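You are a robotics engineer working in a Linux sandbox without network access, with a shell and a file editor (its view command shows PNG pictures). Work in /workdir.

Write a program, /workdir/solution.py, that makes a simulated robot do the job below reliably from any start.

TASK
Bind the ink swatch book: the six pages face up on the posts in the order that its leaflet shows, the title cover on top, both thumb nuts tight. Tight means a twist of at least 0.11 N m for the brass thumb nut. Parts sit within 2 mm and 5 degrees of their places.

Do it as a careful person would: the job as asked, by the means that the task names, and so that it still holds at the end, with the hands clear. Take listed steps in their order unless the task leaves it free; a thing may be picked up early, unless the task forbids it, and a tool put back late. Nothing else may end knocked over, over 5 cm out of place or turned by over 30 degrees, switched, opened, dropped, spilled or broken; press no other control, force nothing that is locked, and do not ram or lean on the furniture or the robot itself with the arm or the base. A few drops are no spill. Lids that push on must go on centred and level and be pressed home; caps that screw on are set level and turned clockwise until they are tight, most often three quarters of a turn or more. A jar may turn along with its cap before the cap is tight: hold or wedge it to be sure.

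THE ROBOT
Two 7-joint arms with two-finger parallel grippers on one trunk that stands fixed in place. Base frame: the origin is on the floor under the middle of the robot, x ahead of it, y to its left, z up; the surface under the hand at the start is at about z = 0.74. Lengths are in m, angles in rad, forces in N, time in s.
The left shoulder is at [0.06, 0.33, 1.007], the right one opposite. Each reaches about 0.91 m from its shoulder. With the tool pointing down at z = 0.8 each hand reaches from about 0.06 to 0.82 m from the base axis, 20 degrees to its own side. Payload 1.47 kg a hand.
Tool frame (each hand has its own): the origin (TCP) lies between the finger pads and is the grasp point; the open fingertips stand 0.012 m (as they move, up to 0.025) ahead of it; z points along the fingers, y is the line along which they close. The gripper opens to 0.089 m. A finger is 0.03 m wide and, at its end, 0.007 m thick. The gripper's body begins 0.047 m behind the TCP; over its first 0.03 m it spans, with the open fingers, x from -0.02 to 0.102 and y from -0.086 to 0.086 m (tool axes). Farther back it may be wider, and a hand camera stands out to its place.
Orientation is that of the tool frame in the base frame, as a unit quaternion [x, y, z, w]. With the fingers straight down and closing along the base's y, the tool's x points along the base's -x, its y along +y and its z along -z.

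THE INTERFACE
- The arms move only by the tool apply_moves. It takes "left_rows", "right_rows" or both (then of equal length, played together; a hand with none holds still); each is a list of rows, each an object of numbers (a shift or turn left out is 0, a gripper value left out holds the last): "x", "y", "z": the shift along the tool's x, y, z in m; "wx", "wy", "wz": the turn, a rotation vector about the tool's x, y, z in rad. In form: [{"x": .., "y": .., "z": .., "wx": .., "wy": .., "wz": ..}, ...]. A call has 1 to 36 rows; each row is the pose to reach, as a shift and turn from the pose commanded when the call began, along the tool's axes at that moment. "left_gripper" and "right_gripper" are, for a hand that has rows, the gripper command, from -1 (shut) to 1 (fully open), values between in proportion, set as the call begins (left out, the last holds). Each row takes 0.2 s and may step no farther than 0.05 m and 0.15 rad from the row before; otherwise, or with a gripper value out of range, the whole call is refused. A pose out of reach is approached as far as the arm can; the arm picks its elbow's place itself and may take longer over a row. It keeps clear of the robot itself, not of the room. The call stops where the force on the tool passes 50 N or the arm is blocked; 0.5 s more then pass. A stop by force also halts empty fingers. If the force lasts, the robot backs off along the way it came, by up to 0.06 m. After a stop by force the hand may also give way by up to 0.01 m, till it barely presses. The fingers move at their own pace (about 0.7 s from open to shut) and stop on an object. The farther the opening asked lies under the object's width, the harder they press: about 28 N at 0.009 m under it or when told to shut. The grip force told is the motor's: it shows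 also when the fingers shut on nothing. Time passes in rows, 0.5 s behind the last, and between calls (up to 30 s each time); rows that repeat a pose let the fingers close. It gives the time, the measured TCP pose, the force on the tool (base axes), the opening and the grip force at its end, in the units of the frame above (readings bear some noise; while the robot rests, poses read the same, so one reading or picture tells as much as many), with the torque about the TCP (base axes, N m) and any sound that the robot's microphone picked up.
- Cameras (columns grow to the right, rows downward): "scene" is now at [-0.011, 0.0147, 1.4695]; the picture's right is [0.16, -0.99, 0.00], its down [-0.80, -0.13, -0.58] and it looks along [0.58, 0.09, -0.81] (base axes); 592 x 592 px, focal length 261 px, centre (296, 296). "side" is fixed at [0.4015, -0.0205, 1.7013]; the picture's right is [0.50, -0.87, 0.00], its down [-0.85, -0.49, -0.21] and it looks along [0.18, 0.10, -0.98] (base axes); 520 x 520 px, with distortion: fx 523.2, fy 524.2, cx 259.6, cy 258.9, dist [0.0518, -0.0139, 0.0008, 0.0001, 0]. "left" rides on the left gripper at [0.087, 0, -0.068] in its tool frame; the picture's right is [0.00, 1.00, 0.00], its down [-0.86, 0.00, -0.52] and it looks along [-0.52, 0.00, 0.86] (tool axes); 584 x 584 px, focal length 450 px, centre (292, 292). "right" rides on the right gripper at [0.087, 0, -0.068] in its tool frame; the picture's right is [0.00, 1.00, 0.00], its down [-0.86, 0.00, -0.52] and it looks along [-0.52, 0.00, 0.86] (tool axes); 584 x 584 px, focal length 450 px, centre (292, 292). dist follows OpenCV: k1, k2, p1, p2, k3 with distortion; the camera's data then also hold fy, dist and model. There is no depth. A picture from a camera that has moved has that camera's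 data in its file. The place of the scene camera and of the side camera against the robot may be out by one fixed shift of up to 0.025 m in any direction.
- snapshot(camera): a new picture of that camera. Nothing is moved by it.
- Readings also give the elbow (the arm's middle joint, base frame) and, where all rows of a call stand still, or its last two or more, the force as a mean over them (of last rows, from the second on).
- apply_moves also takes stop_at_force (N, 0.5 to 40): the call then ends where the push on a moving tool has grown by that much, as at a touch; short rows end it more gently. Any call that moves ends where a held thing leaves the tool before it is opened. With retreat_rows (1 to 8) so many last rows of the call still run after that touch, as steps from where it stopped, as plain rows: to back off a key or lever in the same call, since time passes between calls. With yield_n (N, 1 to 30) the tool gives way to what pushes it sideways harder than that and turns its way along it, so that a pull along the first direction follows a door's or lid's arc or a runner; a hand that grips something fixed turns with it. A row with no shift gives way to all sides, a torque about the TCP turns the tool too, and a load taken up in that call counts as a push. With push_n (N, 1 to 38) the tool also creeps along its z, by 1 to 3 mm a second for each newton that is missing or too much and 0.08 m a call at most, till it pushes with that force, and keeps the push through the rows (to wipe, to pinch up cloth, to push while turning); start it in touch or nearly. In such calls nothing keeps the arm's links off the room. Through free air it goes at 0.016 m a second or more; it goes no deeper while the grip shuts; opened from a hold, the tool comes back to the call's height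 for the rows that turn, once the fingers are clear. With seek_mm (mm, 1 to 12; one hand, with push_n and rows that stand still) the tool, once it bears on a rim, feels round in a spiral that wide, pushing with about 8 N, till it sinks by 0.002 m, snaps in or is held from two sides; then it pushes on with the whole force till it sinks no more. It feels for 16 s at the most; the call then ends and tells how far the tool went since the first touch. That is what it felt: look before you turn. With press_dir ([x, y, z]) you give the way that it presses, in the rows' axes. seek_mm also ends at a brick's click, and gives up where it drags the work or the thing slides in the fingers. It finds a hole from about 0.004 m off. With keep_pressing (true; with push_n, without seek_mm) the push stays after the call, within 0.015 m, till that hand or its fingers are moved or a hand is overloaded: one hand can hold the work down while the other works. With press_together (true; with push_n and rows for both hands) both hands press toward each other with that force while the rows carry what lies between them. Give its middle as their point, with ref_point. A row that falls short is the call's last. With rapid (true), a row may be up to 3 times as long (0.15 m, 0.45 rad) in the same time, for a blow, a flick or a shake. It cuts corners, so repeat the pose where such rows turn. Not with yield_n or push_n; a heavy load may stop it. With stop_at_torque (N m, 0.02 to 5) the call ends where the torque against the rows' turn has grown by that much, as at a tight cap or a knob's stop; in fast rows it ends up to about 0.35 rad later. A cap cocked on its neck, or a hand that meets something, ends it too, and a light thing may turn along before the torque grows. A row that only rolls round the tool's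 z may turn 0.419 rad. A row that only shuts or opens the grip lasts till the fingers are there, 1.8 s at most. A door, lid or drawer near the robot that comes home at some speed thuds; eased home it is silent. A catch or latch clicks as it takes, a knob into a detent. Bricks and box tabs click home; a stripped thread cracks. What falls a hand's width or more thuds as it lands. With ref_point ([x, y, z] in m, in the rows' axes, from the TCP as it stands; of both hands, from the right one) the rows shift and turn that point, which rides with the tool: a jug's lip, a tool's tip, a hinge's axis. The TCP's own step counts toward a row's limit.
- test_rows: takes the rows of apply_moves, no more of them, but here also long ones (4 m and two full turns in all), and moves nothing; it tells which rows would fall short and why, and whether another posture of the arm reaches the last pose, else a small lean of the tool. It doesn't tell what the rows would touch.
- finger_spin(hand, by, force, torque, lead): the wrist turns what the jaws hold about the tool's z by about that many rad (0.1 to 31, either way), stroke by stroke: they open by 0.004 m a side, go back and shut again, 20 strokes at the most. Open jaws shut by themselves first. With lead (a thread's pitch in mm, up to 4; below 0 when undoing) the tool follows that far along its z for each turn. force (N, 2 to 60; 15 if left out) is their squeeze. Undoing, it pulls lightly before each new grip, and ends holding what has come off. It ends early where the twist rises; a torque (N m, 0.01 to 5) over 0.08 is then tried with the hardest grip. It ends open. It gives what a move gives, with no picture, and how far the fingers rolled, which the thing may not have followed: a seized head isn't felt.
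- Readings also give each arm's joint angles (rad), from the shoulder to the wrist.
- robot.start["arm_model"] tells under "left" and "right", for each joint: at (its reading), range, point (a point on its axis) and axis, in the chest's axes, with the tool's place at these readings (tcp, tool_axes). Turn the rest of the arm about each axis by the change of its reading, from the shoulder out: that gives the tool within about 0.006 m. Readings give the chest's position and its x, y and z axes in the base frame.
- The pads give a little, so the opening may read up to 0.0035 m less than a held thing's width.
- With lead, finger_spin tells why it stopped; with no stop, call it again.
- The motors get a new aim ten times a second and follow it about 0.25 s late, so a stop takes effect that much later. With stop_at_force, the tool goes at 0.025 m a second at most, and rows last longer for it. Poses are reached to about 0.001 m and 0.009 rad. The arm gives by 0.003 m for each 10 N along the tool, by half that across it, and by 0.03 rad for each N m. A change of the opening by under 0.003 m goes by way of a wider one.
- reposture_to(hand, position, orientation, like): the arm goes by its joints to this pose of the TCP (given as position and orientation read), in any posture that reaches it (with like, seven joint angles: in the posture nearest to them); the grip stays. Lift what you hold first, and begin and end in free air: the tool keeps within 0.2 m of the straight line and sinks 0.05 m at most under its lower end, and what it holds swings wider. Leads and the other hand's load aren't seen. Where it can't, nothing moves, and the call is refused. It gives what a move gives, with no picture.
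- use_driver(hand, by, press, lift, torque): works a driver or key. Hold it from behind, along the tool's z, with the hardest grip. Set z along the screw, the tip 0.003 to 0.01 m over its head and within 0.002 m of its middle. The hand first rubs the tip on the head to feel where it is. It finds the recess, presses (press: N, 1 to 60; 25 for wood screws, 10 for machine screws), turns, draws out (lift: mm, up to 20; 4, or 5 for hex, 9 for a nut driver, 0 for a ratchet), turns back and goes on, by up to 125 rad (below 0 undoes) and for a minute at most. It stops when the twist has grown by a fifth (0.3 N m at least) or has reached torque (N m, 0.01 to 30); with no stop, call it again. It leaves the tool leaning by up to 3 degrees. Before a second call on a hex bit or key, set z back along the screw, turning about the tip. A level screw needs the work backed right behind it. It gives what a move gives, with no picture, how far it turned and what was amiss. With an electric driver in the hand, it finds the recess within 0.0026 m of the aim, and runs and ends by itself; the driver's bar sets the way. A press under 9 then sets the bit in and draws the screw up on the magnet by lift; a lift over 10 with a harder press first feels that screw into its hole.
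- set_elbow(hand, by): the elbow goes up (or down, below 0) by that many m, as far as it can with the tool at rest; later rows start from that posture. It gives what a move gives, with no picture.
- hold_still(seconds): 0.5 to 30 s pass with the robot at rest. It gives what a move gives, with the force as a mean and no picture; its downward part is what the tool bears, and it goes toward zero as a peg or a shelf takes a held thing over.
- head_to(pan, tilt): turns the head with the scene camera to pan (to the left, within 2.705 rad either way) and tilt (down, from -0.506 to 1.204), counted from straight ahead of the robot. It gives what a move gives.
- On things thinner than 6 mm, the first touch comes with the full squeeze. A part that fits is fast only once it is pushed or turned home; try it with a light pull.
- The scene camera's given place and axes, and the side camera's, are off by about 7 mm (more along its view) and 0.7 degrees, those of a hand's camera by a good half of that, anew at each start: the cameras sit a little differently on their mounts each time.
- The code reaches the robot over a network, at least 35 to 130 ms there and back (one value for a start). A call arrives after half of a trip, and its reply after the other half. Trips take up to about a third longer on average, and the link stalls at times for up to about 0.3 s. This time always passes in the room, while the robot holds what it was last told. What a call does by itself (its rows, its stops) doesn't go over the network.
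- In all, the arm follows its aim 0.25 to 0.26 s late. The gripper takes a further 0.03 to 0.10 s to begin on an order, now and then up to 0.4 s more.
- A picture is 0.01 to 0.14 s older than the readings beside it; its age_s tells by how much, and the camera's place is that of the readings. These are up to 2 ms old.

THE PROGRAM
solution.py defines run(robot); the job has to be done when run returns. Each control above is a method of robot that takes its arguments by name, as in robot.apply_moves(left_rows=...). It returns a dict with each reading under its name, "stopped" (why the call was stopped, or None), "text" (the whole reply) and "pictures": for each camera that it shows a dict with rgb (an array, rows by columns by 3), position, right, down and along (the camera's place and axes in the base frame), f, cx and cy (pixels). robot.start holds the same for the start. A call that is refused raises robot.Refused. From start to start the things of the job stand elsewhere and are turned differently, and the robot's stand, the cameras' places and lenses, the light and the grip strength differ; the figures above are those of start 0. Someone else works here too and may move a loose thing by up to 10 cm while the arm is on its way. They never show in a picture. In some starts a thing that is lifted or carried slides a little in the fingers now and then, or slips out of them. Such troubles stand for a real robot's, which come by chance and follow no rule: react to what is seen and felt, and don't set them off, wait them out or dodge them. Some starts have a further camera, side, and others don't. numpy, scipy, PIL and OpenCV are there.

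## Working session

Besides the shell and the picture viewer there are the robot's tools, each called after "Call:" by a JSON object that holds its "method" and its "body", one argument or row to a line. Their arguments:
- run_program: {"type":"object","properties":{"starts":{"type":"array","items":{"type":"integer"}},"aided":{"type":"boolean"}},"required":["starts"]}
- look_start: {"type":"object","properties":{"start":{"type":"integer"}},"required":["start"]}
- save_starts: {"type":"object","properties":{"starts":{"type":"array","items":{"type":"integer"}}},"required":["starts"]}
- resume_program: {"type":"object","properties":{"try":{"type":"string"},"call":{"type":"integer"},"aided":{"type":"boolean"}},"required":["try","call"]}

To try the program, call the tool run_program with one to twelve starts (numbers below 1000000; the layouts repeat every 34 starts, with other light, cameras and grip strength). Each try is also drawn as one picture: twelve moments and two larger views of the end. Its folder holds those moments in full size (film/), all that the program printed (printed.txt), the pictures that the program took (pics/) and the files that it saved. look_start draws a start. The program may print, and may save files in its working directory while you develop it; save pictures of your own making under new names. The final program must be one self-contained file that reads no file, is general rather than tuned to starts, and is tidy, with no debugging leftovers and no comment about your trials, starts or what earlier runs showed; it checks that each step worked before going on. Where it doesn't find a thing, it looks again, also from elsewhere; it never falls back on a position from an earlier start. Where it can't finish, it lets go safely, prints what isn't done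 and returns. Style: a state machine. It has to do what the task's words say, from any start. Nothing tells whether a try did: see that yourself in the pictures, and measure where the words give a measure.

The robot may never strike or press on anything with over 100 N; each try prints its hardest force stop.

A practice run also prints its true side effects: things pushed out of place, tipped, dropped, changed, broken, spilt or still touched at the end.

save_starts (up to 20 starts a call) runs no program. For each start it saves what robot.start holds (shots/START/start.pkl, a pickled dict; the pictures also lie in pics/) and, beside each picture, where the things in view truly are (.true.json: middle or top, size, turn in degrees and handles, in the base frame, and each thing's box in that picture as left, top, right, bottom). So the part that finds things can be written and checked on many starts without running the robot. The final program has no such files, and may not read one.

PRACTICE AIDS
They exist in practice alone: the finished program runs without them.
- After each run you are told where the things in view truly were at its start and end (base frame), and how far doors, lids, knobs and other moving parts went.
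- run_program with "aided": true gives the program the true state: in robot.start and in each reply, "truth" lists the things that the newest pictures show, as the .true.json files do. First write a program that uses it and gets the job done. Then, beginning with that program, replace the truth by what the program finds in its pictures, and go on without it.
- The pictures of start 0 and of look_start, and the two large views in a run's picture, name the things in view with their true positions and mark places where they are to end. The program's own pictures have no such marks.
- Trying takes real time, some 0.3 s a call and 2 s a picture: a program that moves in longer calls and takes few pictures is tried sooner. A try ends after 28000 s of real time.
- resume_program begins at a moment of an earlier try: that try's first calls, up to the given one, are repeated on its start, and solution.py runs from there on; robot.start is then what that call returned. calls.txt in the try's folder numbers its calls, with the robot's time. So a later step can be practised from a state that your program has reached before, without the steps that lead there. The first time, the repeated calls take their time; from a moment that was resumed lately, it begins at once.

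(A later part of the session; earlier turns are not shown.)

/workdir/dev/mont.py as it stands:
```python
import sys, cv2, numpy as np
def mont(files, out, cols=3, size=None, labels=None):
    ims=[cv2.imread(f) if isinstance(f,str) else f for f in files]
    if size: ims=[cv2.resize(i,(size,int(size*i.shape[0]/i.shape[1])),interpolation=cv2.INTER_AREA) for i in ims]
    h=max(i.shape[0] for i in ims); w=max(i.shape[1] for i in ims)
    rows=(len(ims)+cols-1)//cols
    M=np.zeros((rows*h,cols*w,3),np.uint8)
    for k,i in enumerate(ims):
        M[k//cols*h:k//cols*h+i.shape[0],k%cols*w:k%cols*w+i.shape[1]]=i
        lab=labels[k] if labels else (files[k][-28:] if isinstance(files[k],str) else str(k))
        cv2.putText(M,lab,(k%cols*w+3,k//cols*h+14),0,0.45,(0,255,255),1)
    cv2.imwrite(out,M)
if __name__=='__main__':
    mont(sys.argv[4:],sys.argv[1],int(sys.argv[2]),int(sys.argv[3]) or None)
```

Call:
{"method": "run_program", "body": {
  "starts": [0],
  "aided": true
}}

```text
start 0: the program ran to its end; ended at 62 s after 45 calls; force stops 0; side effects: none; picture: runs/003_start0/film.png
truly, at the start (base frame, m): black swatch page middle [0.59, -0.13, 0.761], turned 3.0 degrees; purple swatch page middle [0.59, 0.185, 0.761], turned -2.0 degrees; blue swatch page middle [0.59, -0.215, 0.761], turned 178.0 degrees; teal swatch page middle [0.59, 0.355, 0.761], turned 1.0 degrees; green swatch page middle [0.59, 0.27, 0.761], turned -178.0 degrees; red swatch page middle [0.59, -0.045, 0.761], turned -3.0 degrees; title cover middle [0.71, 0.15, 0.761], turned -93.0 degrees; brass thumb nut middle [0.515, 0.103, 0.757], turned 52.0 degrees; brass thumb nut middle [0.716, -0.152, 0.757], turned 66.0 degrees; post cover middle [0.6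, 0.07, 0.767], turned -90.0 degrees; grey project board middle [0.635, 0.07, 0.75], turned -90.0 degrees
truly, at the end (base frame, m): black swatch page middle [0.59, -0.13, 0.761], turned 3.0 degrees; purple swatch page middle [0.59, 0.185, 0.761], turned -2.0 degrees; blue swatch page middle [0.59, -0.215, 0.761], turned 178.0 degrees; teal swatch page middle [0.59, 0.355, 0.761], turned 1.0 degrees; green swatch page middle [0.59, 0.27, 0.761], turned -178.0 degrees; red swatch page middle [0.59, -0.045, 0.761], turned -3.0 degrees; title cover middle [0.71, 0.15, 0.761], turned -93.0 degrees; brass thumb nut middle [0.515, 0.103, 0.757], turned 52.0 degrees; brass thumb nut middle [0.716, -0.152, 0.757], turned 66.0 degrees; post cover middle [0.6, 0.07, 0.767], turned -90.0 degrees; grey project board middle [0.635, 0.07, 0.75], turned -90.0 degrees; address label middle [0.575, 0.76, 0.815], turned -90.0 degrees
0.022 -0.002 -0.032] F=[-0.1, 0.4, -0.4] T=[0.03, 0.01, 0.02] open=0.0361 gf=0.1 stop=stopped in row 2 (right hand): the arm was blocked (upper arm on something outside); the commanded pose is now the measured one pics=[] dt=1.4
go right t=45.7 err=[12.4 33.2 44.8] rot=[ 0.028 -0.008 -0.044] F=[0.1, 0.3, -0.5] T=[-0.03, 0.01, -0.02] open=0.0361 gf=0.0 stop=stopped in row 9 (right hand): the arm was blocked (upper arm on something outside); the commanded pose is now the measured one pics=[] dt=2.4
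[0.4124, -0.0668, 0.7898]
go right t=47.4 err=[ 6.2 34.7  8.6] rot=[ 0.022 -0.008 -0.03 ] F=[0.3, 0.0, 0.2] T=[0.0, 0.02, 0.0] open=0.0529 gf=0.1 stop=stopped in row 2 (right hand): the arm was blocked (upper arm on something outside); the commanded pose is now the measured one pics=[] dt=1.2
go right t=51.3 err=[ 0.1 40.3 24.3] rot=[ 0.012 -0.008 -0.036] F=[0.4, -0.6, -0.1] T=[-0.01, 0.0, -0.01] open=0.0529 gf=0.1 stop=stopped in row 13 (right hand): the arm was blocked (forearm on something outside); the commanded pose is now the measured one pics=[] dt=3.0
[0.4001, -0.0597, 0.7693]
go right t=53.1 err=[-0.1 41.3 -2.5] rot=[ 0.008 -0.008 -0.022] F=[1.2, -0.8, 0.1] T=[0.03, 0.0, -0.03] open=0.0707 gf=0.3 stop=stopped in row 3 (right hand): the arm was blocked (forearm on something outside); the commanded pose is now the measured one pics=[] dt=1.2
go right t=56.8 err=[-3.6 44.7 18.8] rot=[ 0.002 -0.008 -0.034] F=[-0.8, -0.4, 1.0] T=[0.02, -0.01, 0.0] open=0.0707 gf=0.0 stop=stopped in row 12 (right hand): the arm was blocked (forearm on something outside); the commanded pose is now the measured one pics=[] dt=3.0
[0.3964, -0.0553, 0.7638]
go right t=57.7 err=[-2.4 32.5 -6.8] rot=[ 0.002 -0.012 -0.03 ] F=[-0.1, -0.4, -0.5] T=[-0.01, 0.01, 0.0] open=0.0887 gf=0.0 stop=stopped in row 2 (right hand): the arm was blocked (forearm on something outside); the commanded pose is now the measured one pics=[] dt=0.8
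go right t=60.0 err=[-6.1 47.4 22.3] rot=[-0.004 -0.014 -0.046] F=[0.8, -0.8, 0.1] T=[0.01, 0.02, -0.01] open=0.0887 gf=0.0 stop=stopped in row 5 (right hand): the arm was blocked (forearm on something outside); the commanded pose is now the measured one pics=[] dt=1.2
[0.3939, -0.0526, 0.7673]
go right t=61.8 err=[ -3.7  47.4 -57. ] rot=[-0.012 -0.02  -0.034] F=[-0.9, -0.6, 0.3] T=[-0.01, 0.01, 0.0] open=0.0887 gf=0.1 stop=stopped in row 3 (right hand): the arm was blocked (forearm on something outside); the commanded pose is now the measured one pics=[] dt=1.6
```

```bash
cd /workdir; ls runs/003_start0 runs/003_start0/*/; cut -c1-330 runs/003_start0/printed.txt | head -90; head -20 runs/003_start0/calls.txt | cut -c1-300
```

```text
runs/003_start0:
calls.txt
film
film.png
pics
printed.txt
snap_001.pkl
snap_002.pkl
snap_003.pkl
snap_004.pkl
snap_005.pkl
snap_006.pkl
snap_007.pkl
snap_008.pkl
snap_009.pkl
snap_010.pkl
snap_011.pkl
snap_012.pkl
snap_013.pkl
snap_014.pkl
solution.py

runs/003_start0/film/:
00_0s.png
01_3s.png
02_9s.png
03_15s.png
04_21s.png
05_27s.png
06_33s.png
07_42s.png
08_47s.png
09_53s.png
10_60s.png
11_62s.png

runs/003_start0/pics/:
000_left.json
000_left.png
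000_right.json
000_right.png
000_scene.json
000_scene.png
000_side.json
000_side.png
002_scene.json
002_scene.png
004_right.json
004_right.png
006_right.json
006_right.png
009_right.json
009_right.png
011_right.json
011_right.png
013_right.json
013_right.png
016_right.json
016_right.png
018_right.json
018_right.png
020_right.json
020_right.png
024_right.json
024_right.png
028_right.json
028_right.png
030_right.json
030_right.png
032_right.json
032_right.png
034_right.json
034_right.png
037_right.json
037_right.png
go left t=2.5 err=[ 1.1 -2.4  0.1] rot=[0. 0. 0.] F=[-0.3, -0.8, 0.4] T=[-0.03, -0.01, -0.01] open=0.0887 gf=0.1 stop=None pics=[] dt=2.2
time: 2.5
left_position: [0.4511, 0.3976, 1.0001]
left_orientation: [0.0, 1.0, 0.0, 0.0]
left_ft_force: [-0.3, -0.8, 0.4]
left_wrist_torque: [-0.03, -0.01, -0.01]
left_opening: 0.0887
left_grip_force: 0.1
left_joint angles: [-2.073, 0.588, 2.121, 2.19, -0.51, 1.321, -2.873]
left_elbow: [0.028, 0.4737, 1.2669]
right_position: [0.4335, -0.1628, 1.0644]
right_orientation: [0.0, 1.0, 0.0, 0.001]
right_ft_force: [-0.3, -0.3, 0.6]
right_wrist_torque: [0.0, -0.01, 0.01]
right_opening: 0.0888
right_grip_force: 0.1
right_joint angles: [1.485, -0.41, -0.874, 2.0, -0.316, 1.421, -2.44]
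right_elbow: [0.0905, -0.4197, 1.2889]
left joints allow a turn about the tool's z of: [0.698, -6.283]
chest position: [-0.0, -0.0001, 1.007]
chest axes: [[1.0, 0.0, 0.0], [0.0, 1.0, 0.0], [0.0, 0.0, 1.0]]
head pan, tilt: [0.161, 0.948]
dict_keys(['stopped', 'text', 'taken', 'truth', 'pictures']) taken 1.5763745307922363
go right t=5.1 err=[-0.5  0.5 -0.2] rot=[ 0.0057  0.0033 -0.0018] F=[0.1, -0.8, 0.8] T=[0.02, 0.04, 0.03] open=0.0888 gf=0.0 stop=None pics=[] dt=2.3
go right t=6.9 err=[ 0.3  0.1 -0.2] rot=[-0.006 -0.004 -0.004] F=[0.0, -0.3, -0.8] T=[-0.01, -0.01, 0.02] open=0.0888 gf=0.0 stop=None pics=[] dt=1.4
go right t=8.5 err=[0.1 0.1 1. ] rot=[0.002 0.    0.006] F=[0.9, 0.1, -1.0] T=[-0.01, -0.01, 0.01] open=0.0888 gf=0.1 stop=None pics=[] dt=1.2
go right t=10.5 err=[-0.3  0.2 -2.5] rot=[-0.002  0.    -0.006] F=[0.3, -0.2, 0.5] T=[0.01, 0.03, 0.03] open=0.0888 gf=0.0 stop=None pics=[] dt=1.9
go right t=12.6 err=[ 0.8 -0.7  0.5] rot=[0.0005 0.0047 0.0019] F=[0.3, -0.7, 0.0] T=[-0.01, -0.03, -0.01] open=0.0888 gf=0.1 stop=None pics=[] dt=1.8
go right t=14.6 err=[-0.9 -1.3  1.7] rot=[ 0.002 -0.002  0.002] F=[-0.9, 0.7, -0.1] T=[0.0, 0.0, 0.03] open=0.0888 gf=0.0 stop=None pics=[] dt=2.1
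go right t=16.1 err=[0.3 1.7 0.5] rot=[ 0.0014  0.0008 -0.0024] F=[0.3, -0.7, 0.9] T=[0.01, -0.02, -0.03] open=0.0888 gf=0.2 stop=None pics=[] dt=1.4
go right t=18.7 err=[ 28.5 -72.9 -15.2] rot=[ 0.1259 -0.1259  0.4894] F=[-0.2, 0.6, 0.7] T=[-0.01, 0.02, 0.0] open=0.0888 gf=0.0 stop=None pics=[] dt=2.3
[-0.332, 1.435, 1.585, 1.478, -1.536, 1.452, -3.068]
go right t=21.0 err=[-2.   1.5 -0.7] rot=[ 0.002 -0.004  0.   ] F=[0.0, -0.1, 0.2] T=[0.0, -0.01, 0.01] open=0.0888 gf=0.1 stop=None pics=[] dt=1.7
go right t=23.9 err=[ 0.2 -0.6  0.2] rot=[0.0014 0.0042 0.0057] F=[-0.1, -0.6, -0.3] T=[-0.02, -0.03, 0.02] open=0.0888 gf=0.1 stop=None pics=[] dt=2.9
[0.021, 1.354, 1.501, 1.087, -1.344, 1.606, -0.461]
go right t=27.2 err=[ 0.8 -0.1  1.2] rot=[-0.002  0.004 -0.002] F=[0.1, 0.6, -0.1] T=[-0.04, -0.02, 0.03] open=0.0888 gf=0.1 stop=None pics=[] dt=2.6
go right t=28.4 err=[ 0.3  0.1 -0.7] rot=[-0.002  0.004 -0.002] F=[0.5, 0.8, -0.6] T=[0.0, -0.03, -0.01] open=0.0709 gf=0.0 stop=None pics=[] dt=1.6
go right t=29.6 err=[0.1 0.2 0.6] rot=[ 0.008 -0.006 -0.002] F=[-0.5, 0.5, -0.2] T=[0.01, 0.02, 0.02] open=0.0531 gf=0.1 stop=None pics=[] dt=0.8
go right t=30.8 err=[ 0.1  0.1 -0.8] rot=[-0.004 -0.006 -0.002] F=[0.1, 0.0, -0.9] T=[-0.02, 0.0, 0.03] open=0.0359 gf=0.0 stop=None pics=[] dt=0.7
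go right t=32.1 err=[-0.5 -0.3  0.7] rot=[-0.002  0.004  0.008] F=[-0.5, 0.2, -0.9] T=[-0.03, -0.02, 0.0] open=0.0199 gf=0.1 stop=None pics=[] dt=0.8
go right t=33.3 err=[ 0.5  0.1 -0.5] rot=[-0.002  0.004 -0.002] F=[0.4, -0.4, -1.1] T=[-0.02, 0.0, 0.05] open=0.0002 gf=21.9 stop=None pics=[] dt=0.9
go right t=34.9 err=[69.2  6.6 69.3] rot=[ 0.012 -0.002 -0.018] F=[0.7, -1.1, 0.4] T=[0.04, 0.05, 0.03] open=0.0002 gf=22.9 stop=stopped in row 3 (right hand): the arm was blocked (upper arm on something outside); the commanded pose is now the measured one pics=[] dt=1.3
go right t=37.3 err=[ 58.2  22.6 109.9] rot=[ 0.016 -0.008 -0.03 ] F=[-1.0, -0.4, -0.4] T=[0.0, -0.02, -0.01] open=0.0002 gf=22.4 stop=stopped in row 1 (right hand): the arm was blocked (upper arm on something outside); the commanded pose is now the measured one pics=[] dt=1.8
time: 37.3
left_position: [0.4516, 0.3977, 1.0]
left_orientation: [-0.001, 1.0, 0.0, 0.0]
left_ft_force: [1.1, 0.9, -0.7]
left_wrist_torque: [-0.01, 0.0, -0.02]
left_opening: 0.0887
left_grip_force: 0.0
left_joint angles: [-2.068, 0.59, 2.117, 2.189, -0.513, 1.321, -2.869]
left_elbow: [0.0285, 0.4745, 1.2655]
right_position: [0.4582, -0.0774, 0.8549]
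right_orientation: [-0.015, 1.0, -0.008, 0.004]
right_ft_force: [-1.0, -0.4, -0.4]
right_wrist_torque: [0.0, -0.02, -0.01]
right_opening: 0.0002
right_grip_force: 22.4
right_joint angles: [-0.689, 1.398, 1.733, 2.077, -1.349, 1.642, -1.763]
right_elbow: [0.3135, -0.4732, 1.0665]
right joints allow a turn about the tool's z of: [5.411, -1.222]
the right upper arm leant on something, up to 56 N
chest position: [-0.0, -0.0001, 1.007]
chest axes: [[1.0, 0.0, 0.0], [0.0, 1.0, 0.0], [0.0, 0.0, 1.0]]
head pan, tilt: [0.161, 0.948]
hardest press of base, trunk or arm so far: 66 N
stops so far: 2
stopped in row 1 (right hand): the arm was blocked (upper arm on something outside); the commanded pose is now the measured one
go right t=38.3 err=[40.8 17.1 56.2] rot=[ 0.02  -0.002 -0.03 ] F=[-0.4, -0.2, 0.3] T=[0.01, 0.01, 0.0] open=0.02 gf=0.1 stop=stopped in row 3 (right hand): the arm was blocked (upper arm on something outside); the commanded pose is now the measured one pics=[] dt=0.7
go right t=41.6 err=[31.9 30.5 72.3] rot=[ 0.022 -0.006 -0.038] F=[-0.3, 0.2, 0.1] T=[0.01, -0.01, -0.06] open=0.02 gf=0.0 stop=stopped in row 10 (right hand): the arm was blocked (upper arm on something outside); the commanded pose is now the measured one pics=[] dt=1.8
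[0.4319, -0.0695, 0.8173]
go right t=42.5 err=[20.6 21.  27.7] rot=[ 0.022 -0.002 -0.032] F=[-0.1, 0.4, -0.4] T=[0.03, 0.01, 0.02] open=0.0361 gf=0.1 stop=stopped in row 2 (right hand): the arm was blocked (upper arm on something outside); the commanded pose is now the measured one pics=[] dt=1.4
go right t=45.7 err=[12.4 33.2 44.8] rot=[ 0.028 -0.008 -0.044] F=[0.1, 0.3, -0.5] T=[-0.03, 0.01, -0.02] open=0.0361 gf=0.0 stop=stopped in row 9 (right hand): the arm was blocked (upper arm on something outside); the commanded pose is now the measured one pics=[] dt=2.4
[0.4124, -0.0668, 0.7898]
go right t=47.4 err=[ 6.2 34.7  8.6] rot=[ 0.022 -0.008 -0.03 ] F=[0.3, 0.0, 0.2] T=[0.0, 0.02, 0.0] open=0.0529 gf=0.1 stop=stopped in row 2 (right hand): the arm was blocked (upper arm on something outside); the commanded pose is now the measured one pics=[] dt=1.2
go right t=51.3 err=[ 0.1 40.3 24.3] rot=[ 0.012 -0.008 -0.036] F=[0.4, -0.6, -0.1] T=[-0.01, 0.0, -0.01] open=0.0529 gf=0.1 stop=stopped in row 13 (right hand): the arm was blocked (forearm on something outside); the commanded pose is now the measured one pics=[] dt=3.0
[0.4001, -0.0597, 0.7693]
go right t=53.1 err=[-0.1 41.3 -2.5] rot=[ 0.008 -0.008 -0.022] F=[1.2, -0.8, 0.1] T=[0.03, 0.0, -0.03] open=0.0707 gf=0.3 stop=stopped in row 3 (right hand): the arm was blocked (forearm on something outside); the commanded pose is now the measured one pics=[] dt=1.2
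go right t=56.8 err=[-3.6 44.7 18.8] rot=[ 0.002 -0.008 -0.034] F=[-0.8, -0.4, 1.0] T=[0.02, -0.01, 0.0] open=0.0707 gf=0.0 stop=stopped in row 12 (right hand): the arm was blocked (forearm on something outside); the commanded pose is now the measured one pics=[] dt=3.0
[0.3964, -0.0553, 0.7638]
go right t=57.7 err=[-2.4 32.5 -6.8] rot=[ 0.002 -0.012 -0.03 ] F=[-0.1, -0.4, -0.5] T=[-0.01, 0.01, 0.0] open=0.0887 gf=0.0 stop=stopped in row 2 (right hand): the arm was blocked (forearm on something outside); the commanded pose is now the measured one pics=[] dt=0.8
go right t=60.0 err=[-6.1 47.4 22.3] rot=[-0.004 -0.014 -0.046] F=[0.8, -0.8, 0.1] T=[0.01, 0.02, -0.01] open=0.0887 gf=0.0 stop=stopped in row 5 (right hand): the arm was blocked (forearm on something outside); the commanded pose is now the measured one pics=[] dt=1.2
[0.3939, -0.0526, 0.7673]
go right t=61.8 err=[ -3.7  47.4 -57. ] rot=[-0.012 -0.02  -0.034] F=[-0.9, -0.6, 0.3] T=[-0.01, 0.01, 0.0] open=0.0887 gf=0.1 stop=stopped in row 3 (right hand): the arm was blocked (forearm on something outside); the commanded pose is now the measured one pics=[] dt=1.6
1 2.5 s apply_moves
2 2.6 s snapshot
3 5.1 s apply_moves
4 5.2 s snapshot
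5 6.9 s apply_moves
6 7.0 s snapshot
7 8.5 s apply_moves
8 8.5 s snapshot
9 10.5 s apply_moves
10 10.5 s snapshot
11 12.6 s apply_moves
12 12.7 s snapshot
13 14.6 s apply_moves
14 14.7 s snapshot
15 16.1 s apply_moves
16 16.2 s snapshot
17 18.7 s apply_moves
18 18.8 s snapshot
19 21.0 s apply_moves
20 23.9 s apply_moves
```

View /workdir/runs/003_start0/film.png

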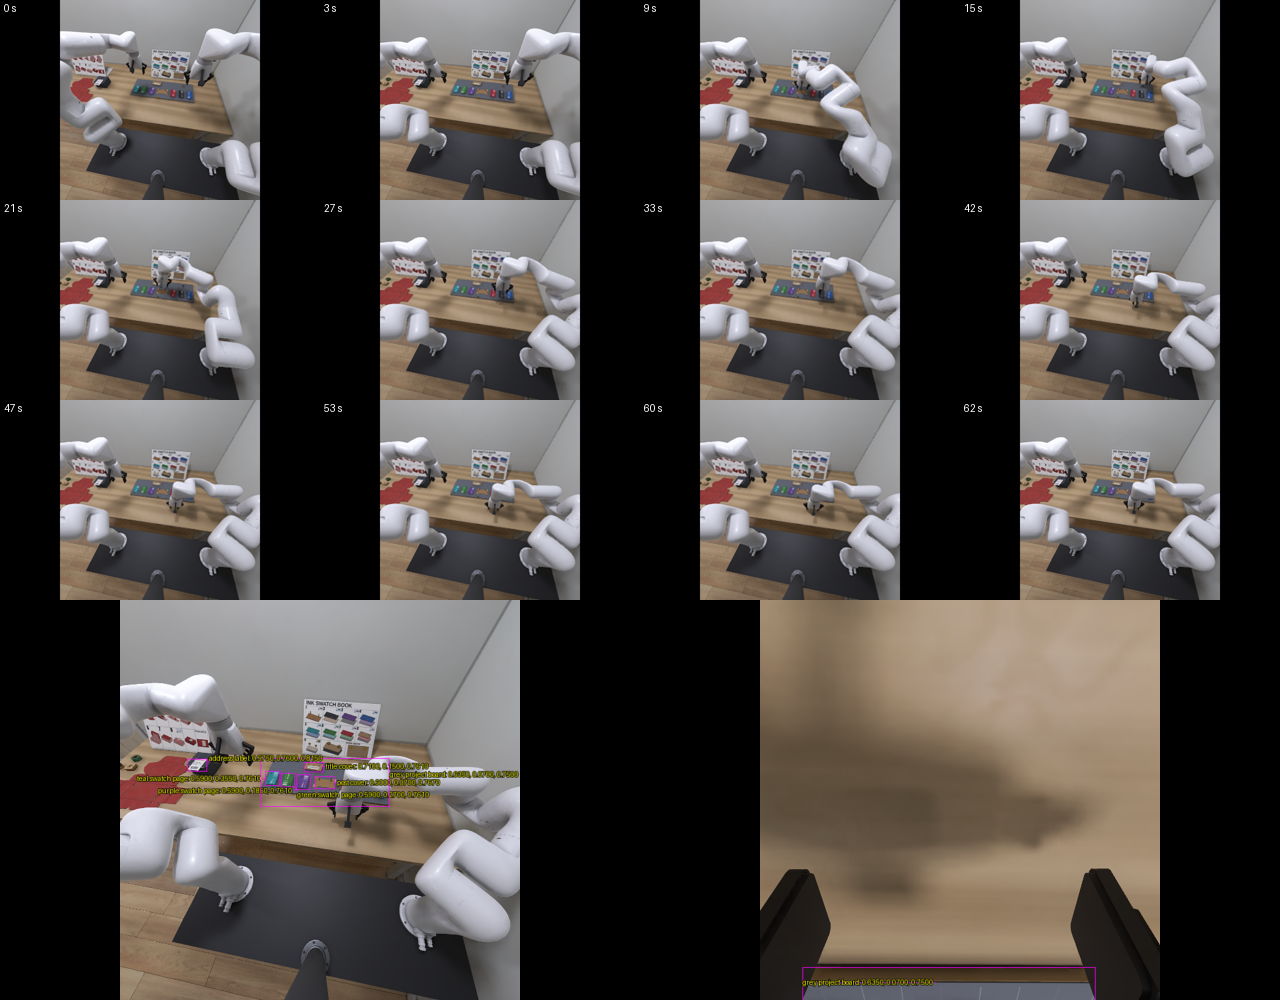

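```bash
cd /workdir; R=runs/003_start0/pics; python3 dev/mont.py dev/m1.png 3 0 $R/004_right.png $R/006_right.png $R/009_right.png $R/011_right.png $R/013_right.png $R/016_right.png; ls $R | tr '\n' ' '; python3 dev/mont.py dev/m2.png 4 440 $R/0{18,20,24,28,30,32,34,37}_right.png
```

```text
000_left.json 000_left.png 000_right.json 000_right.png 000_scene.json 000_scene.png 000_side.json 000_side.png 002_scene.json 002_scene.png 004_right.json 004_right.png 006_right.json 006_right.png 009_right.json 009_right.png 011_right.json 011_right.png 013_right.json 013_right.png 016_right.json 016_right.png 018_right.json 018_right.png 020_right.json 020_right.png 024_right.json 024_right.png 028_right.json 028_right.png 030_right.json 030_right.png 032_right.json 032_right.png 034_right.json 034_right.png 037_right.json 037_right.png 
```

View /workdir/dev/m1.png

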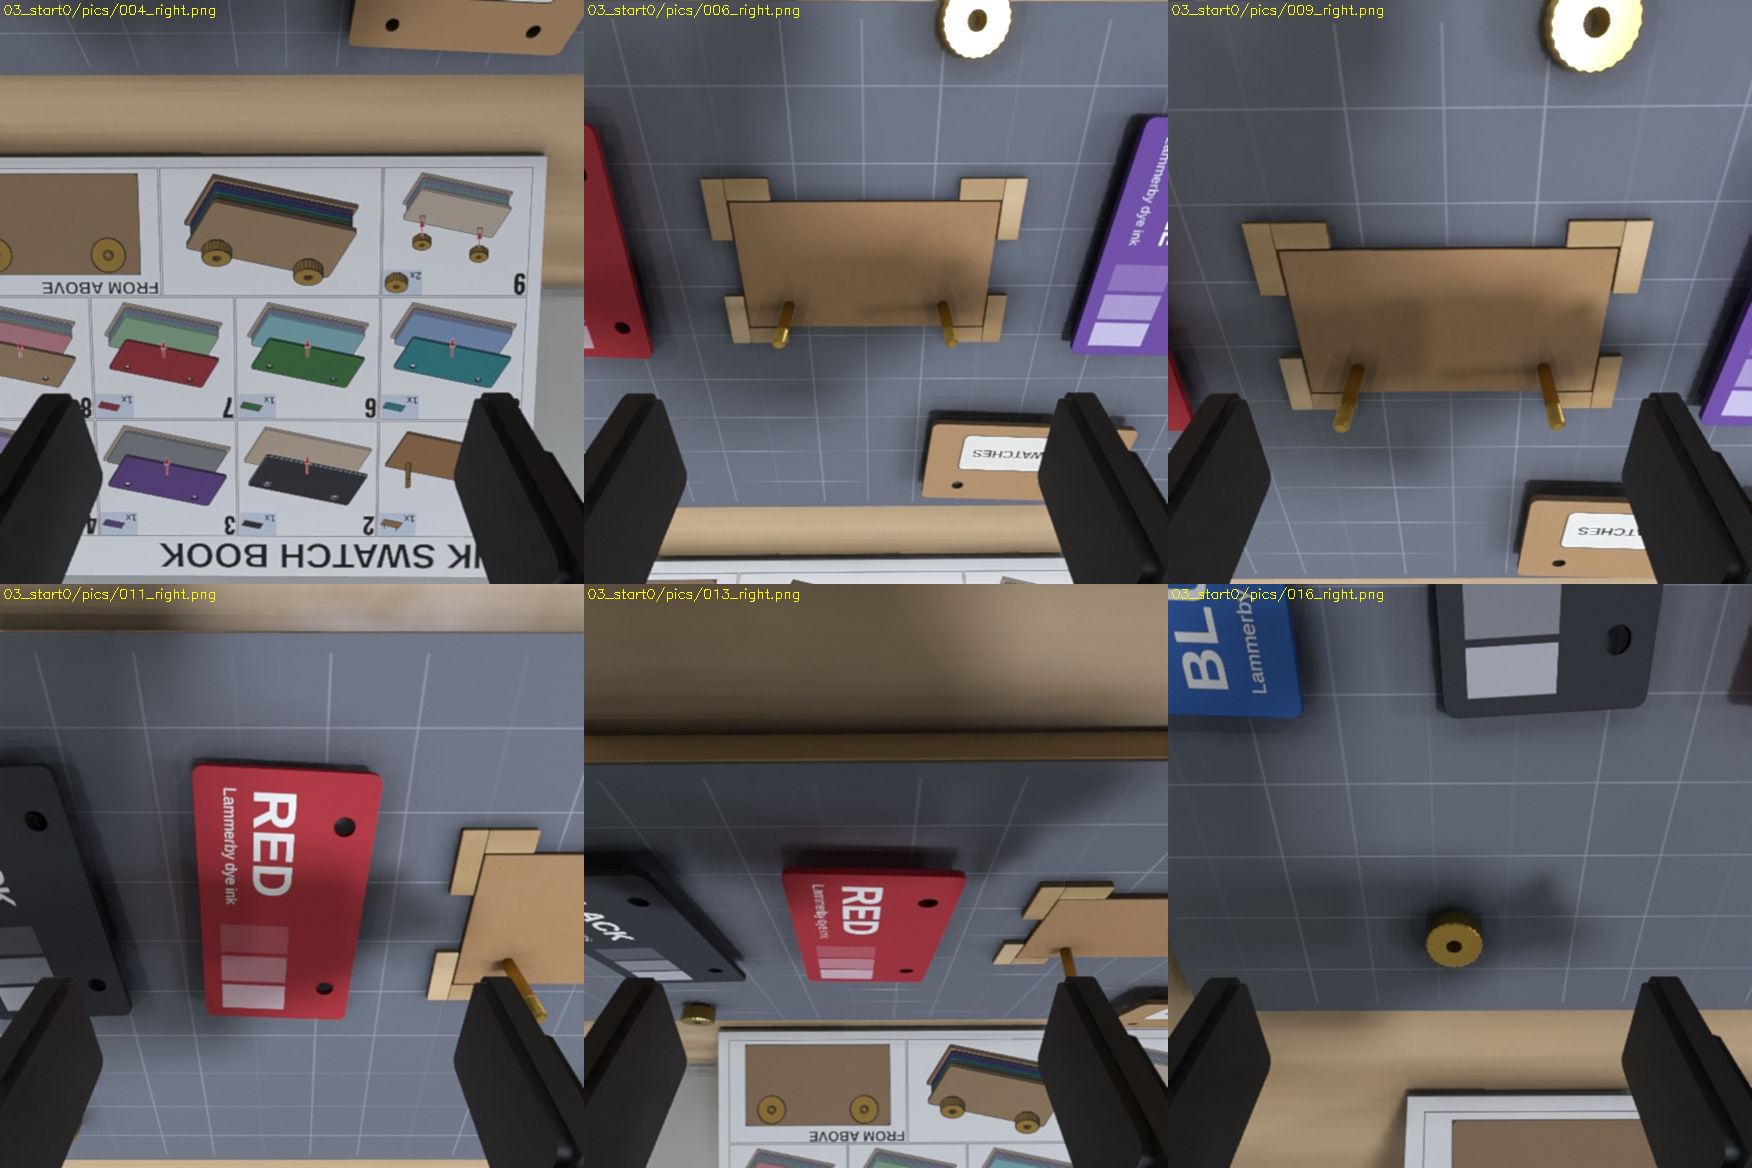

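View /workdir/dev/m2.png

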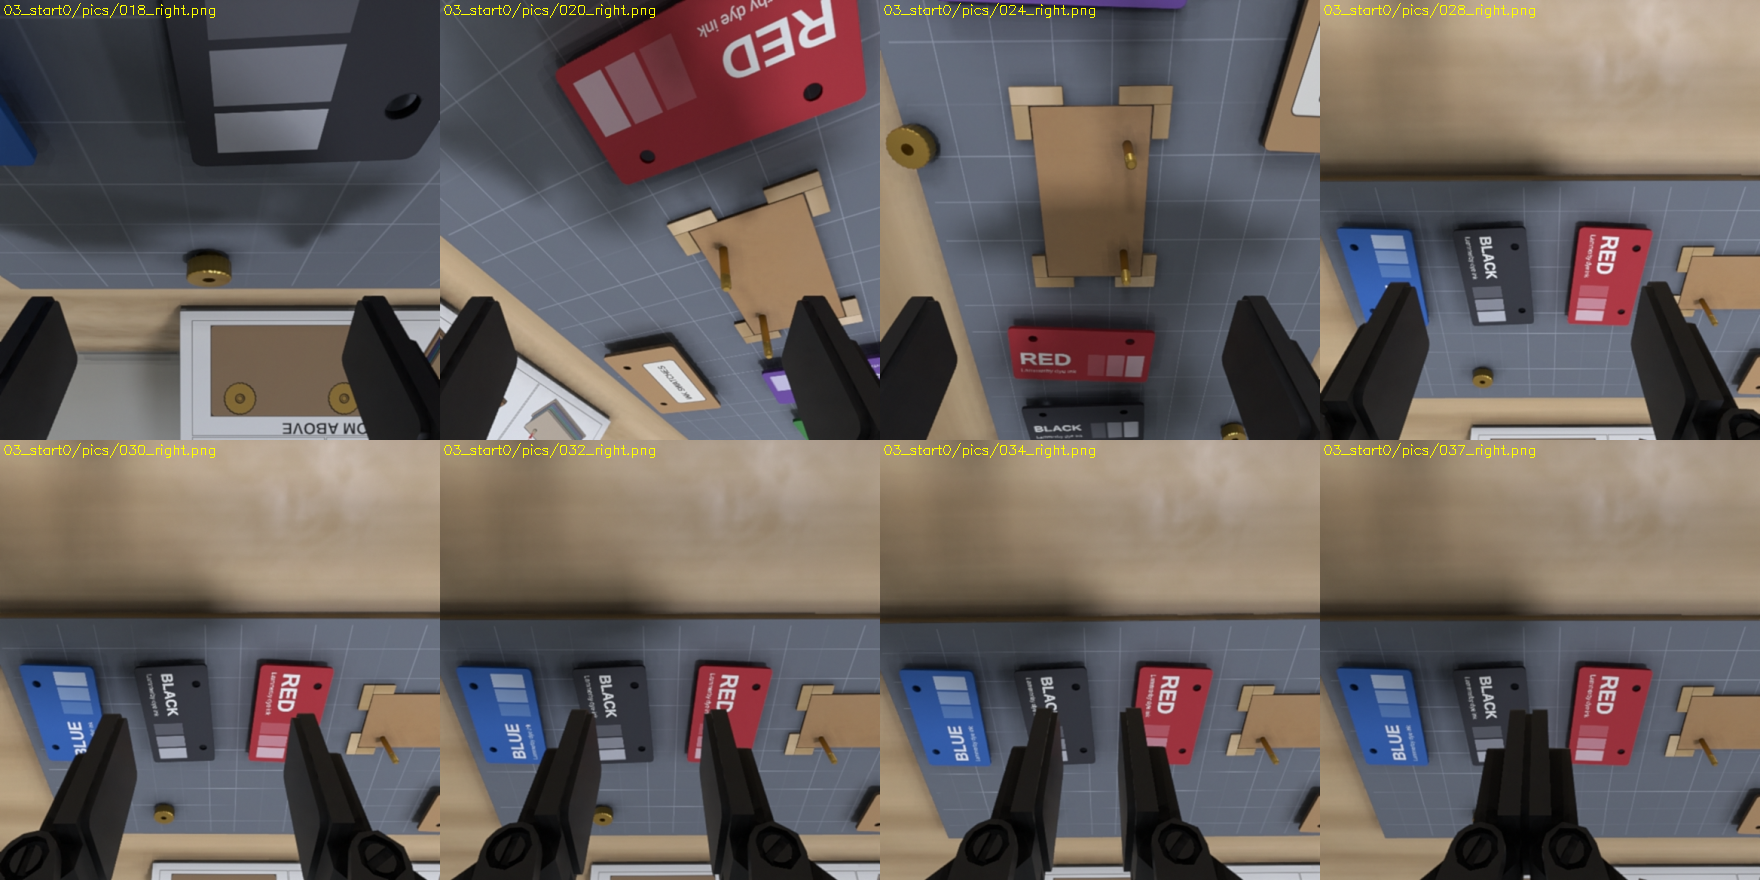

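```bash
cd /workdir; cat > dev/kin.py <<'E'
import numpy as np
from scipy.spatial.transform import Rotation as Rot
class Chain:
    def __init__(s, model, chest=(0,0,1.007)):
        s.at=np.array(model['at']); s.rng=np.array(model['range'])
        s.pt=np.array(model['point'])+chest; s.ax=np.array(model['axis']); s.ax/=np.linalg.norm(s.ax,axis=1)[:,None]
        s.tcp=np.array(model['tcp'])+chest; s.R=np.array(model['tool_axes']).T
    def fk(s,q):
        R=np.eye(3); t=np.zeros(3); P=[];A=[]
        steps=Rot.from_rotvec(s.ax*(np.array(q)-s.at)[:,None]).as_matrix()
        for i in range(7):
            P.append(R@s.pt[i]+t); A.append(R@s.ax[i])
            t=t+R@(s.pt[i]-steps[i]@s.pt[i]); R=R@steps[i]
        return R@s.tcp+t, R@s.R, np.array(P), np.array(A)
E
python3 - <<'E'
import sys,pickle,numpy as np
sys.path.insert(0,'dev')
from kin import *
np.set_printoptions(precision=4,suppress=True)
for s in (0,5):
  d=pickle.load(open(f'shots/{s}/start.pkl','rb'))
  for h in('left','right'):
    c=Chain(d['arm_model'][h]); p,R,P,A=c.fk(np.zeros(7)); print(h,p,R.tolist()); print(np.c_[P,A])
d=pickle.load(open(f'shots/0/start.pkl','rb'))
c=Chain(d['arm_model']['right'])
print(c.fk([-0.689, 1.398, 1.733, 2.077, -1.349, 1.642, -1.763])[2])
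sc=d['pictures']['scene']
def ray(p,u,v): return p['along']+p['right']*(u-p['cx'])/p['f']+p['down']*(v-p['cy'])/p['f']
for u,v,z in((512,400,.74),(465,222,.74),(512,415,0),(530,580,0),(512,415,0.07)):
    r=ray(sc,u,v); print(sc['position']+r*(z-sc['position'][2])/r[2])
import glob
for f in sorted(glob.glob('runs/003_start0/snap*.pkl')):
    r=pickle.load(open(f,'rb')); L=r['last']; p=r['pic']
    R=Rot.from_quat(L['right_orientation']).as_matrix()
    print(L['right_joint angles'], R.T@(p['position']-L['right_position']), R.T@p['along'], R.T@p['right'], p['f'],(c.fk(L['right_joint angles'])[0]-L['right_position'])*1000)
for s in range(0,12):
    d=pickle.load(open(f'shots/{s}/start.pkl','rb'))
    for h in('left','right'):
        p=d['pictures'][h];R=Rot.from_quat(d[h+'_orientation']).as_matrix()
        print(s,h,R.T@(p['position']-d[h+'_position']), R.T@p['along'], R.T@p['right'], p['f'],p['cx'],p['rgb'].shape,'dist' in p, d[h+'_joint angles'])
E
```

```text
left [-0.0411  0.3299  1.8894] [[-1.0000001398991616, 0.00010095709708726253, 3.0530125543175703e-06], [-0.00010095668758268292, -1.0000001108596384, 0.00013459332627109105], [3.066601044228853e-06, 0.00013449303149761985, 1.000000010937658]]
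[[ 0.06    0.33    1.007   0.      0.     -1.    ]
 [ 0.06    0.33    1.007  -0.      1.      0.    ]
 [ 0.06    0.33    1.3    -0.      0.     -1.    ]
 [ 0.1125  0.33    1.3    -0.      1.     -0.    ]
 [ 0.0349  0.33    1.6426  0.     -0.0001 -1.    ]
 [ 0.0349  0.33    1.6426 -0.      1.     -0.0002]
 [-0.0411  0.33    1.7396 -0.     -0.0001 -1.    ]]
right [-0.0411 -0.33    1.8893] [[-1.0000010216575672, 7.435629021552939e-05, -3.3305154480976155e-05], [-7.463899427386101e-05, -1.0000000591218852, 7.849127628913405e-05], [-3.3359296759504154e-05, 7.891367875055813e-05, 1.000000996364447]]
[[ 0.06   -0.33    1.007   0.      0.      1.    ]
 [ 0.06   -0.33    1.007  -0.0001  1.      0.    ]
 [ 0.06   -0.33    1.3     0.0001 -0.      1.    ]
 [ 0.1125 -0.3299  1.3    -0.0001  1.     -0.    ]
 [ 0.0349 -0.33    1.6425 -0.      0.0001  1.    ]
 [ 0.0349 -0.33    1.6425 -0.0001  1.     -0.    ]
 [-0.041  -0.3299  1.7395 -0.      0.0001  1.    ]]
left [-0.041   0.33    1.8894] [[-1.000000003540311, 1.5429129923345385e-05, 5.1781462708420384e-05], [-1.5428088605074885e-05, -0.999999999678747, 2.0111699947153044e-05], [5.178177299770208e-05, 2.0110900928468607e-05, 1.0000000034571]]
[[ 0.06    0.33    1.007   0.      0.     -1.    ]
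 [ 0.06    0.33    1.007  -0.0001  1.      0.    ]
 [ 0.0599  0.33    1.3    -0.     -0.     -1.    ]
 [ 0.1124  0.33    1.3     0.      1.     -0.    ]
 [ 0.035   0.33    1.6426 -0.0001 -0.     -1.    ]
 [ 0.035   0.33    1.6426 -0.      1.     -0.0001]
 [-0.041   0.33    1.7396 -0.0001 -0.     -1.    ]]
right [-0.041  -0.33    1.8893] [[-1.0000037810950029, 7.619407674177127e-05, 4.3890669107295166e-05], [-7.671533936012395e-05, -1.0000004218318097, -2.5372899485274716e-05], [4.3708740018147335e-05, -2.303617610398345e-05, 1.0000033987091366]]
[[ 0.06   -0.33    1.007   0.      0.      1.    ]
 [ 0.06   -0.33    1.007   0.0001  1.      0.    ]
 [ 0.06   -0.33    1.3    -0.      0.      1.    ]
 [ 0.1125 -0.33    1.3     0.0001  1.     -0.0001]
 [ 0.035  -0.3301  1.6425  0.0001  0.0001  1.    ]
 [ 0.035  -0.3301  1.6425 -0.      1.     -0.    ]
 [-0.041  -0.33    1.7395  0.     -0.      1.    ]]
[[ 0.06   -0.33    1.007 ]
 [ 0.06   -0.33    1.007 ]
 [ 0.2828 -0.5135  1.0574]
 [ 0.3146 -0.4725  1.0658]
 [ 0.4442 -0.1482  1.1025]
 [ 0.4442 -0.1482  1.1025]
 [ 0.457  -0.0748  1.0044]]
[ 0.2601 -0.5271  0.74  ]
[ 1.0115 -0.5598  0.74  ]
[ 0.4553 -1.053   0.    ]
[-0.1674 -0.9335  0.    ]
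[ 0.4331 -1.0021  0.07  ]
[1.162, 0.876, -0.824, 1.286, 0.344, 0.695, -2.644] [ 0.0874 -0.     -0.0677] [-0.5179 -0.0019  0.8555] [-0.0012  1.      0.0014] 449.9 [ 0.2014 -0.342  -0.3615]
[0.983, 0.911, -0.592, 1.15, 0.496, 1.21, -2.74] [ 0.0867  0.0002 -0.0675] [-0.5152 -0.0011  0.8571] [-0.0011  1.      0.0006] 449.9 [-0.4002  1.0428  0.9074]
[0.974, 0.958, -0.564, 1.175, 0.501, 1.141, -2.735] [ 0.0872  0.     -0.0672] [-0.5154 -0.0001  0.8569] [0.0002 1.     0.0002] 449.9 [0.4992 0.0027 0.7482]
[1.002, 0.716, -0.641, 1.62, 0.496, 0.974, -2.951] [ 0.0872  0.0007 -0.0674] [-0.5156 -0.0031  0.8568] [-0.0019  1.      0.0025] 449.9 [ 0.0792 -0.0269 -0.1848]
[1.435, 0.543, -0.81, 2.246, 0.326, 0.136, -2.677] [ 0.0877  0.0004 -0.0677] [-0.517 -0.002  0.856] [-0.0019  1.      0.0013] 449.9 [0.0767 0.1646 0.0787]
[0.506, 0.855, -0.365, 1.253, 0.307, 1.086, -3.025] [ 0.0873  0.0006 -0.0673] [-0.5168 -0.0006  0.856 ] [-0.0009  1.      0.    ] 449.9 [ 0.22   -0.4211  0.2089]
[0.599, 0.616, -0.314, 1.944, -0.01, 0.136, -2.751] [ 0.087   0.0001 -0.0675] [-0.5184 -0.0014  0.8551] [-0.0015  1.      0.0008] 449.9 [0.1543 0.6027 0.0907]
[-0.332, 1.435, 1.585, 1.478, -1.536, 1.452, -3.068] [ 0.0871  0.0014 -0.067 ] [-0.5167 -0.0006  0.8561] [-0.003   1.     -0.0011] 449.9 [-0.1391  0.2431  0.1036]
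[0.021, 1.354, 1.501, 1.087, -1.344, 1.606, -0.461] [ 0.0865 -0.0009 -0.0675] [-0.5172 -0.0005  0.8559] [0.0006 1.     0.001 ] 449.9 [ 0.5552 -0.5509  0.7294]
[-0.696, 1.374, 1.806, 1.932, -1.297, 1.716, -1.864] [ 0.0873  0.0002 -0.0673] [-0.5164 -0.0026  0.8562] [-0.0012  1.      0.0023] 449.9 [ 0.1077 -0.2024  0.2923]
[-0.695, 1.367, 1.806, 1.937, -1.302, 1.716, -1.859] [ 0.0875 -0.0002 -0.0671] [-0.5169 -0.      0.8561] [-0.001   1.     -0.0006] 449.9 [ 0.1463 -0.0682 -0.1741]
[-0.702, 1.374, 1.806, 1.941, -1.302, 1.709, -1.861] [ 0.0874  0.0002 -0.0675] [-0.5152 -0.0029  0.857 ] [-0.0009  1.      0.0027] 449.9 [ 0.2819 -0.4004  0.028 ]
[-0.698, 1.37, 1.806, 1.934, -1.293, 1.714, -1.854] [ 0.0876  0.0004 -0.067 ] [-0.5168 -0.002   0.8561] [0.0001 1.     0.0024] 449.9 [ 0.1681  0.0632 -0.3924]
[-0.696, 1.372, 1.805, 1.932, -1.295, 1.714, -1.864] [ 0.0877  0.0003 -0.0672] [-0.5168 -0.0023  0.8561] [-0.0008  1.      0.0023] 449.9 [-0.2963  0.1116  0.1777]
0 left [ 0.0869 -0.0003 -0.0684] [-0.5166 -0.0023  0.8562] [-0.002   1.      0.0016] 449.9 292.0 (584, 584, 3) False [-0.925, 0.328, 1.164, 1.763, -0.318, 1.26, -2.822]
0 right [ 0.0872  0.0005 -0.0671] [-0.516  -0.002   0.8565] [-0.0007  1.      0.0019] 449.9 292.0 (584, 584, 3) False [1.485, -0.412, -0.874, 2.0, -0.316, 1.421, -2.438]
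1 left [ 0.0861 -0.0003 -0.0685] [-0.5173 -0.0002  0.8558] [-0.0001  1.      0.0003] 449.9 292.0 (584, 584, 3) False [0.688, -0.262, -0.239, 1.998, -0.063, 1.398, -2.676]
1 right [ 0.0863 -0.0009 -0.0672] [-0.5174 -0.0001  0.8558] [-0.0002  1.      0.0002] 449.9 292.0 (584, 584, 3) False [1.131, -0.538, -0.819, 2.166, -0.391, 1.377, -2.676]
2 left [ 0.0873  0.0001 -0.0682] [-0.517  -0.0014  0.8559] [-0.0008  1.      0.0012] 449.9 292.0 (584, 584, 3) False [1.3, -0.532, -0.869, 2.192, -0.41, 1.333, -2.536]
2 right [ 0.0867  0.0006 -0.0671] [-0.5174 -0.0014  0.8558] [-0.0009  1.      0.0011] 449.9 292.0 (584, 584, 3) False [1.045, -0.377, -0.367, 2.023, -0.133, 1.473, -2.426]
3 left [ 0.0864 -0.0001 -0.0682] [-0.5175  0.0001  0.8556] [-0.0015  1.     -0.001 ] 449.9 292.0 (584, 584, 3) False [0.778, -0.195, -0.29, 1.988, -0.056, 1.34, -2.634]
3 right [ 0.0871 -0.0007 -0.0669] [-0.5175  0.0003  0.8557] [-0.0014  1.     -0.0012] 449.9 292.0 (584, 584, 3) False [-0.993, -0.506, 0.766, 2.122, 0.347, 1.408, 2.789]
4 left [ 0.0869  0.0001 -0.0682] [-0.5163  0.0017  0.8564] [ 0.0023  1.     -0.0005] 449.9 292.0 (584, 584, 3) False [0.717, -0.141, -0.208, 1.948, -0.03, 1.332, -2.623]
4 right [ 0.0867  0.0006 -0.0674] [-0.5168  0.0019  0.8561] [ 0.0022  1.     -0.0008] 449.9 292.0 (584, 584, 3) False [1.382, -0.576, -0.78, 2.054, -0.394, 1.524, -2.433]
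5 left [ 0.0861 -0.0006 -0.0676] [-0.5173  0.0008  0.8559] [-0.0003  1.     -0.0011] 449.9 292.0 (584, 584, 3) False [-0.532, -0.267, -0.017, 2.058, -0.005, 1.351, 2.595]
5 right [ 0.0874 -0.0002 -0.0672] [-0.5177  0.0001  0.8555] [-0.0012  1.     -0.0008] 449.9 292.0 (584, 584, 3) False [1.34, -0.684, -0.731, 2.073, -0.438, 1.607, -2.428]
6 left [ 0.0864  0.0006 -0.068 ] [-0.5168  0.0005  0.8561] [0.0017 1.     0.0004] 449.9 292.0 (584, 584, 3) False [0.709, -0.15, -0.218, 2.108, -0.035, 1.18, -2.635]
6 right [ 0.0858 -0.0001 -0.0669] [-0.5173 -0.0005  0.8557] [-0.0003  1.      0.0005] 449.9 292.0 (584, 584, 3) False [1.379, -0.593, -0.771, 2.042, -0.4, 1.552, -2.433]
7 left [ 0.0866 -0.0005 -0.0684] [-0.5163  0.0008  0.8564] [ 0.0011  1.     -0.0003] 449.9 292.0 (584, 584, 3) False [0.328, 0.024, 0.152, 1.941, -0.003, 1.176, -2.66]
7 right [ 0.0874  0.     -0.0673] [-0.5165  0.0006  0.8562] [ 0.0011  1.     -0.0001] 449.9 292.0 (584, 584, 3) False [1.211, -0.628, -0.672, 2.1, -0.375, 1.56, -2.498]
8 left [ 0.0873  0.0004 -0.0682] [-0.5159 -0.0006  0.8566] [-0.0006  1.      0.0004] 449.9 292.0 (584, 584, 3) False [0.464, 0.054, 0.155, 1.909, -0.009, 1.178, -2.52]
8 right [ 0.0867  0.0008 -0.0672] [-0.5152 -0.0004  0.8571] [-0.0007  1.      0.    ] 449.9 292.0 (584, 584, 3) False [-1.454, -0.531, 1.148, 2.054, 0.494, 1.351, 2.662]
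9 left [ 0.0869 -0.0004 -0.0683] [-0.5175  0.0002  0.8557] [ 0.0002  1.     -0.0002] 449.9 292.0 (584, 584, 3) False [0.628, -0.475, -0.297, 2.26, -0.138, 1.34, -2.747]
9 right [ 0.087   0.0011 -0.0673] [-0.5174  0.0006  0.8557] [ 0.0002  1.     -0.0005] 449.9 292.0 (584, 584, 3) False [1.026, -0.469, -0.375, 2.114, -0.168, 1.47, -2.435]
10 left [ 0.0869 -0.0005 -0.0684] [-0.5167 -0.0005  0.8561] [-0.0005  1.      0.0004] 449.9 292.0 (584, 584, 3) False [0.681, -0.312, -0.264, 2.122, -0.082, 1.321, -2.691]
10 right [ 0.0874  0.0006 -0.0669] [-0.5169  0.0002  0.8561] [0.0014 1.     0.0007] 449.9 292.0 (584, 584, 3) False [1.084, -0.368, -0.611, 2.182, -0.218, 1.274, -2.573]
11 left [ 0.0866 -0.0006 -0.0683] [-0.5163  0.0016  0.8564] [ 0.0005  1.     -0.0016] 449.9 292.0 (584, 584, 3) False [0.7, -0.138, -0.211, 2.135, -0.031, 1.141, -2.637]
11 right [ 0.0867  0.0006 -0.0672] [-0.5166  0.0013  0.8563] [ 0.0002  1.     -0.0014] 449.9 292.0 (584, 584, 3) False [-1.052, 0.642, 1.494, 1.749, -0.654, 1.384, -2.578]
```

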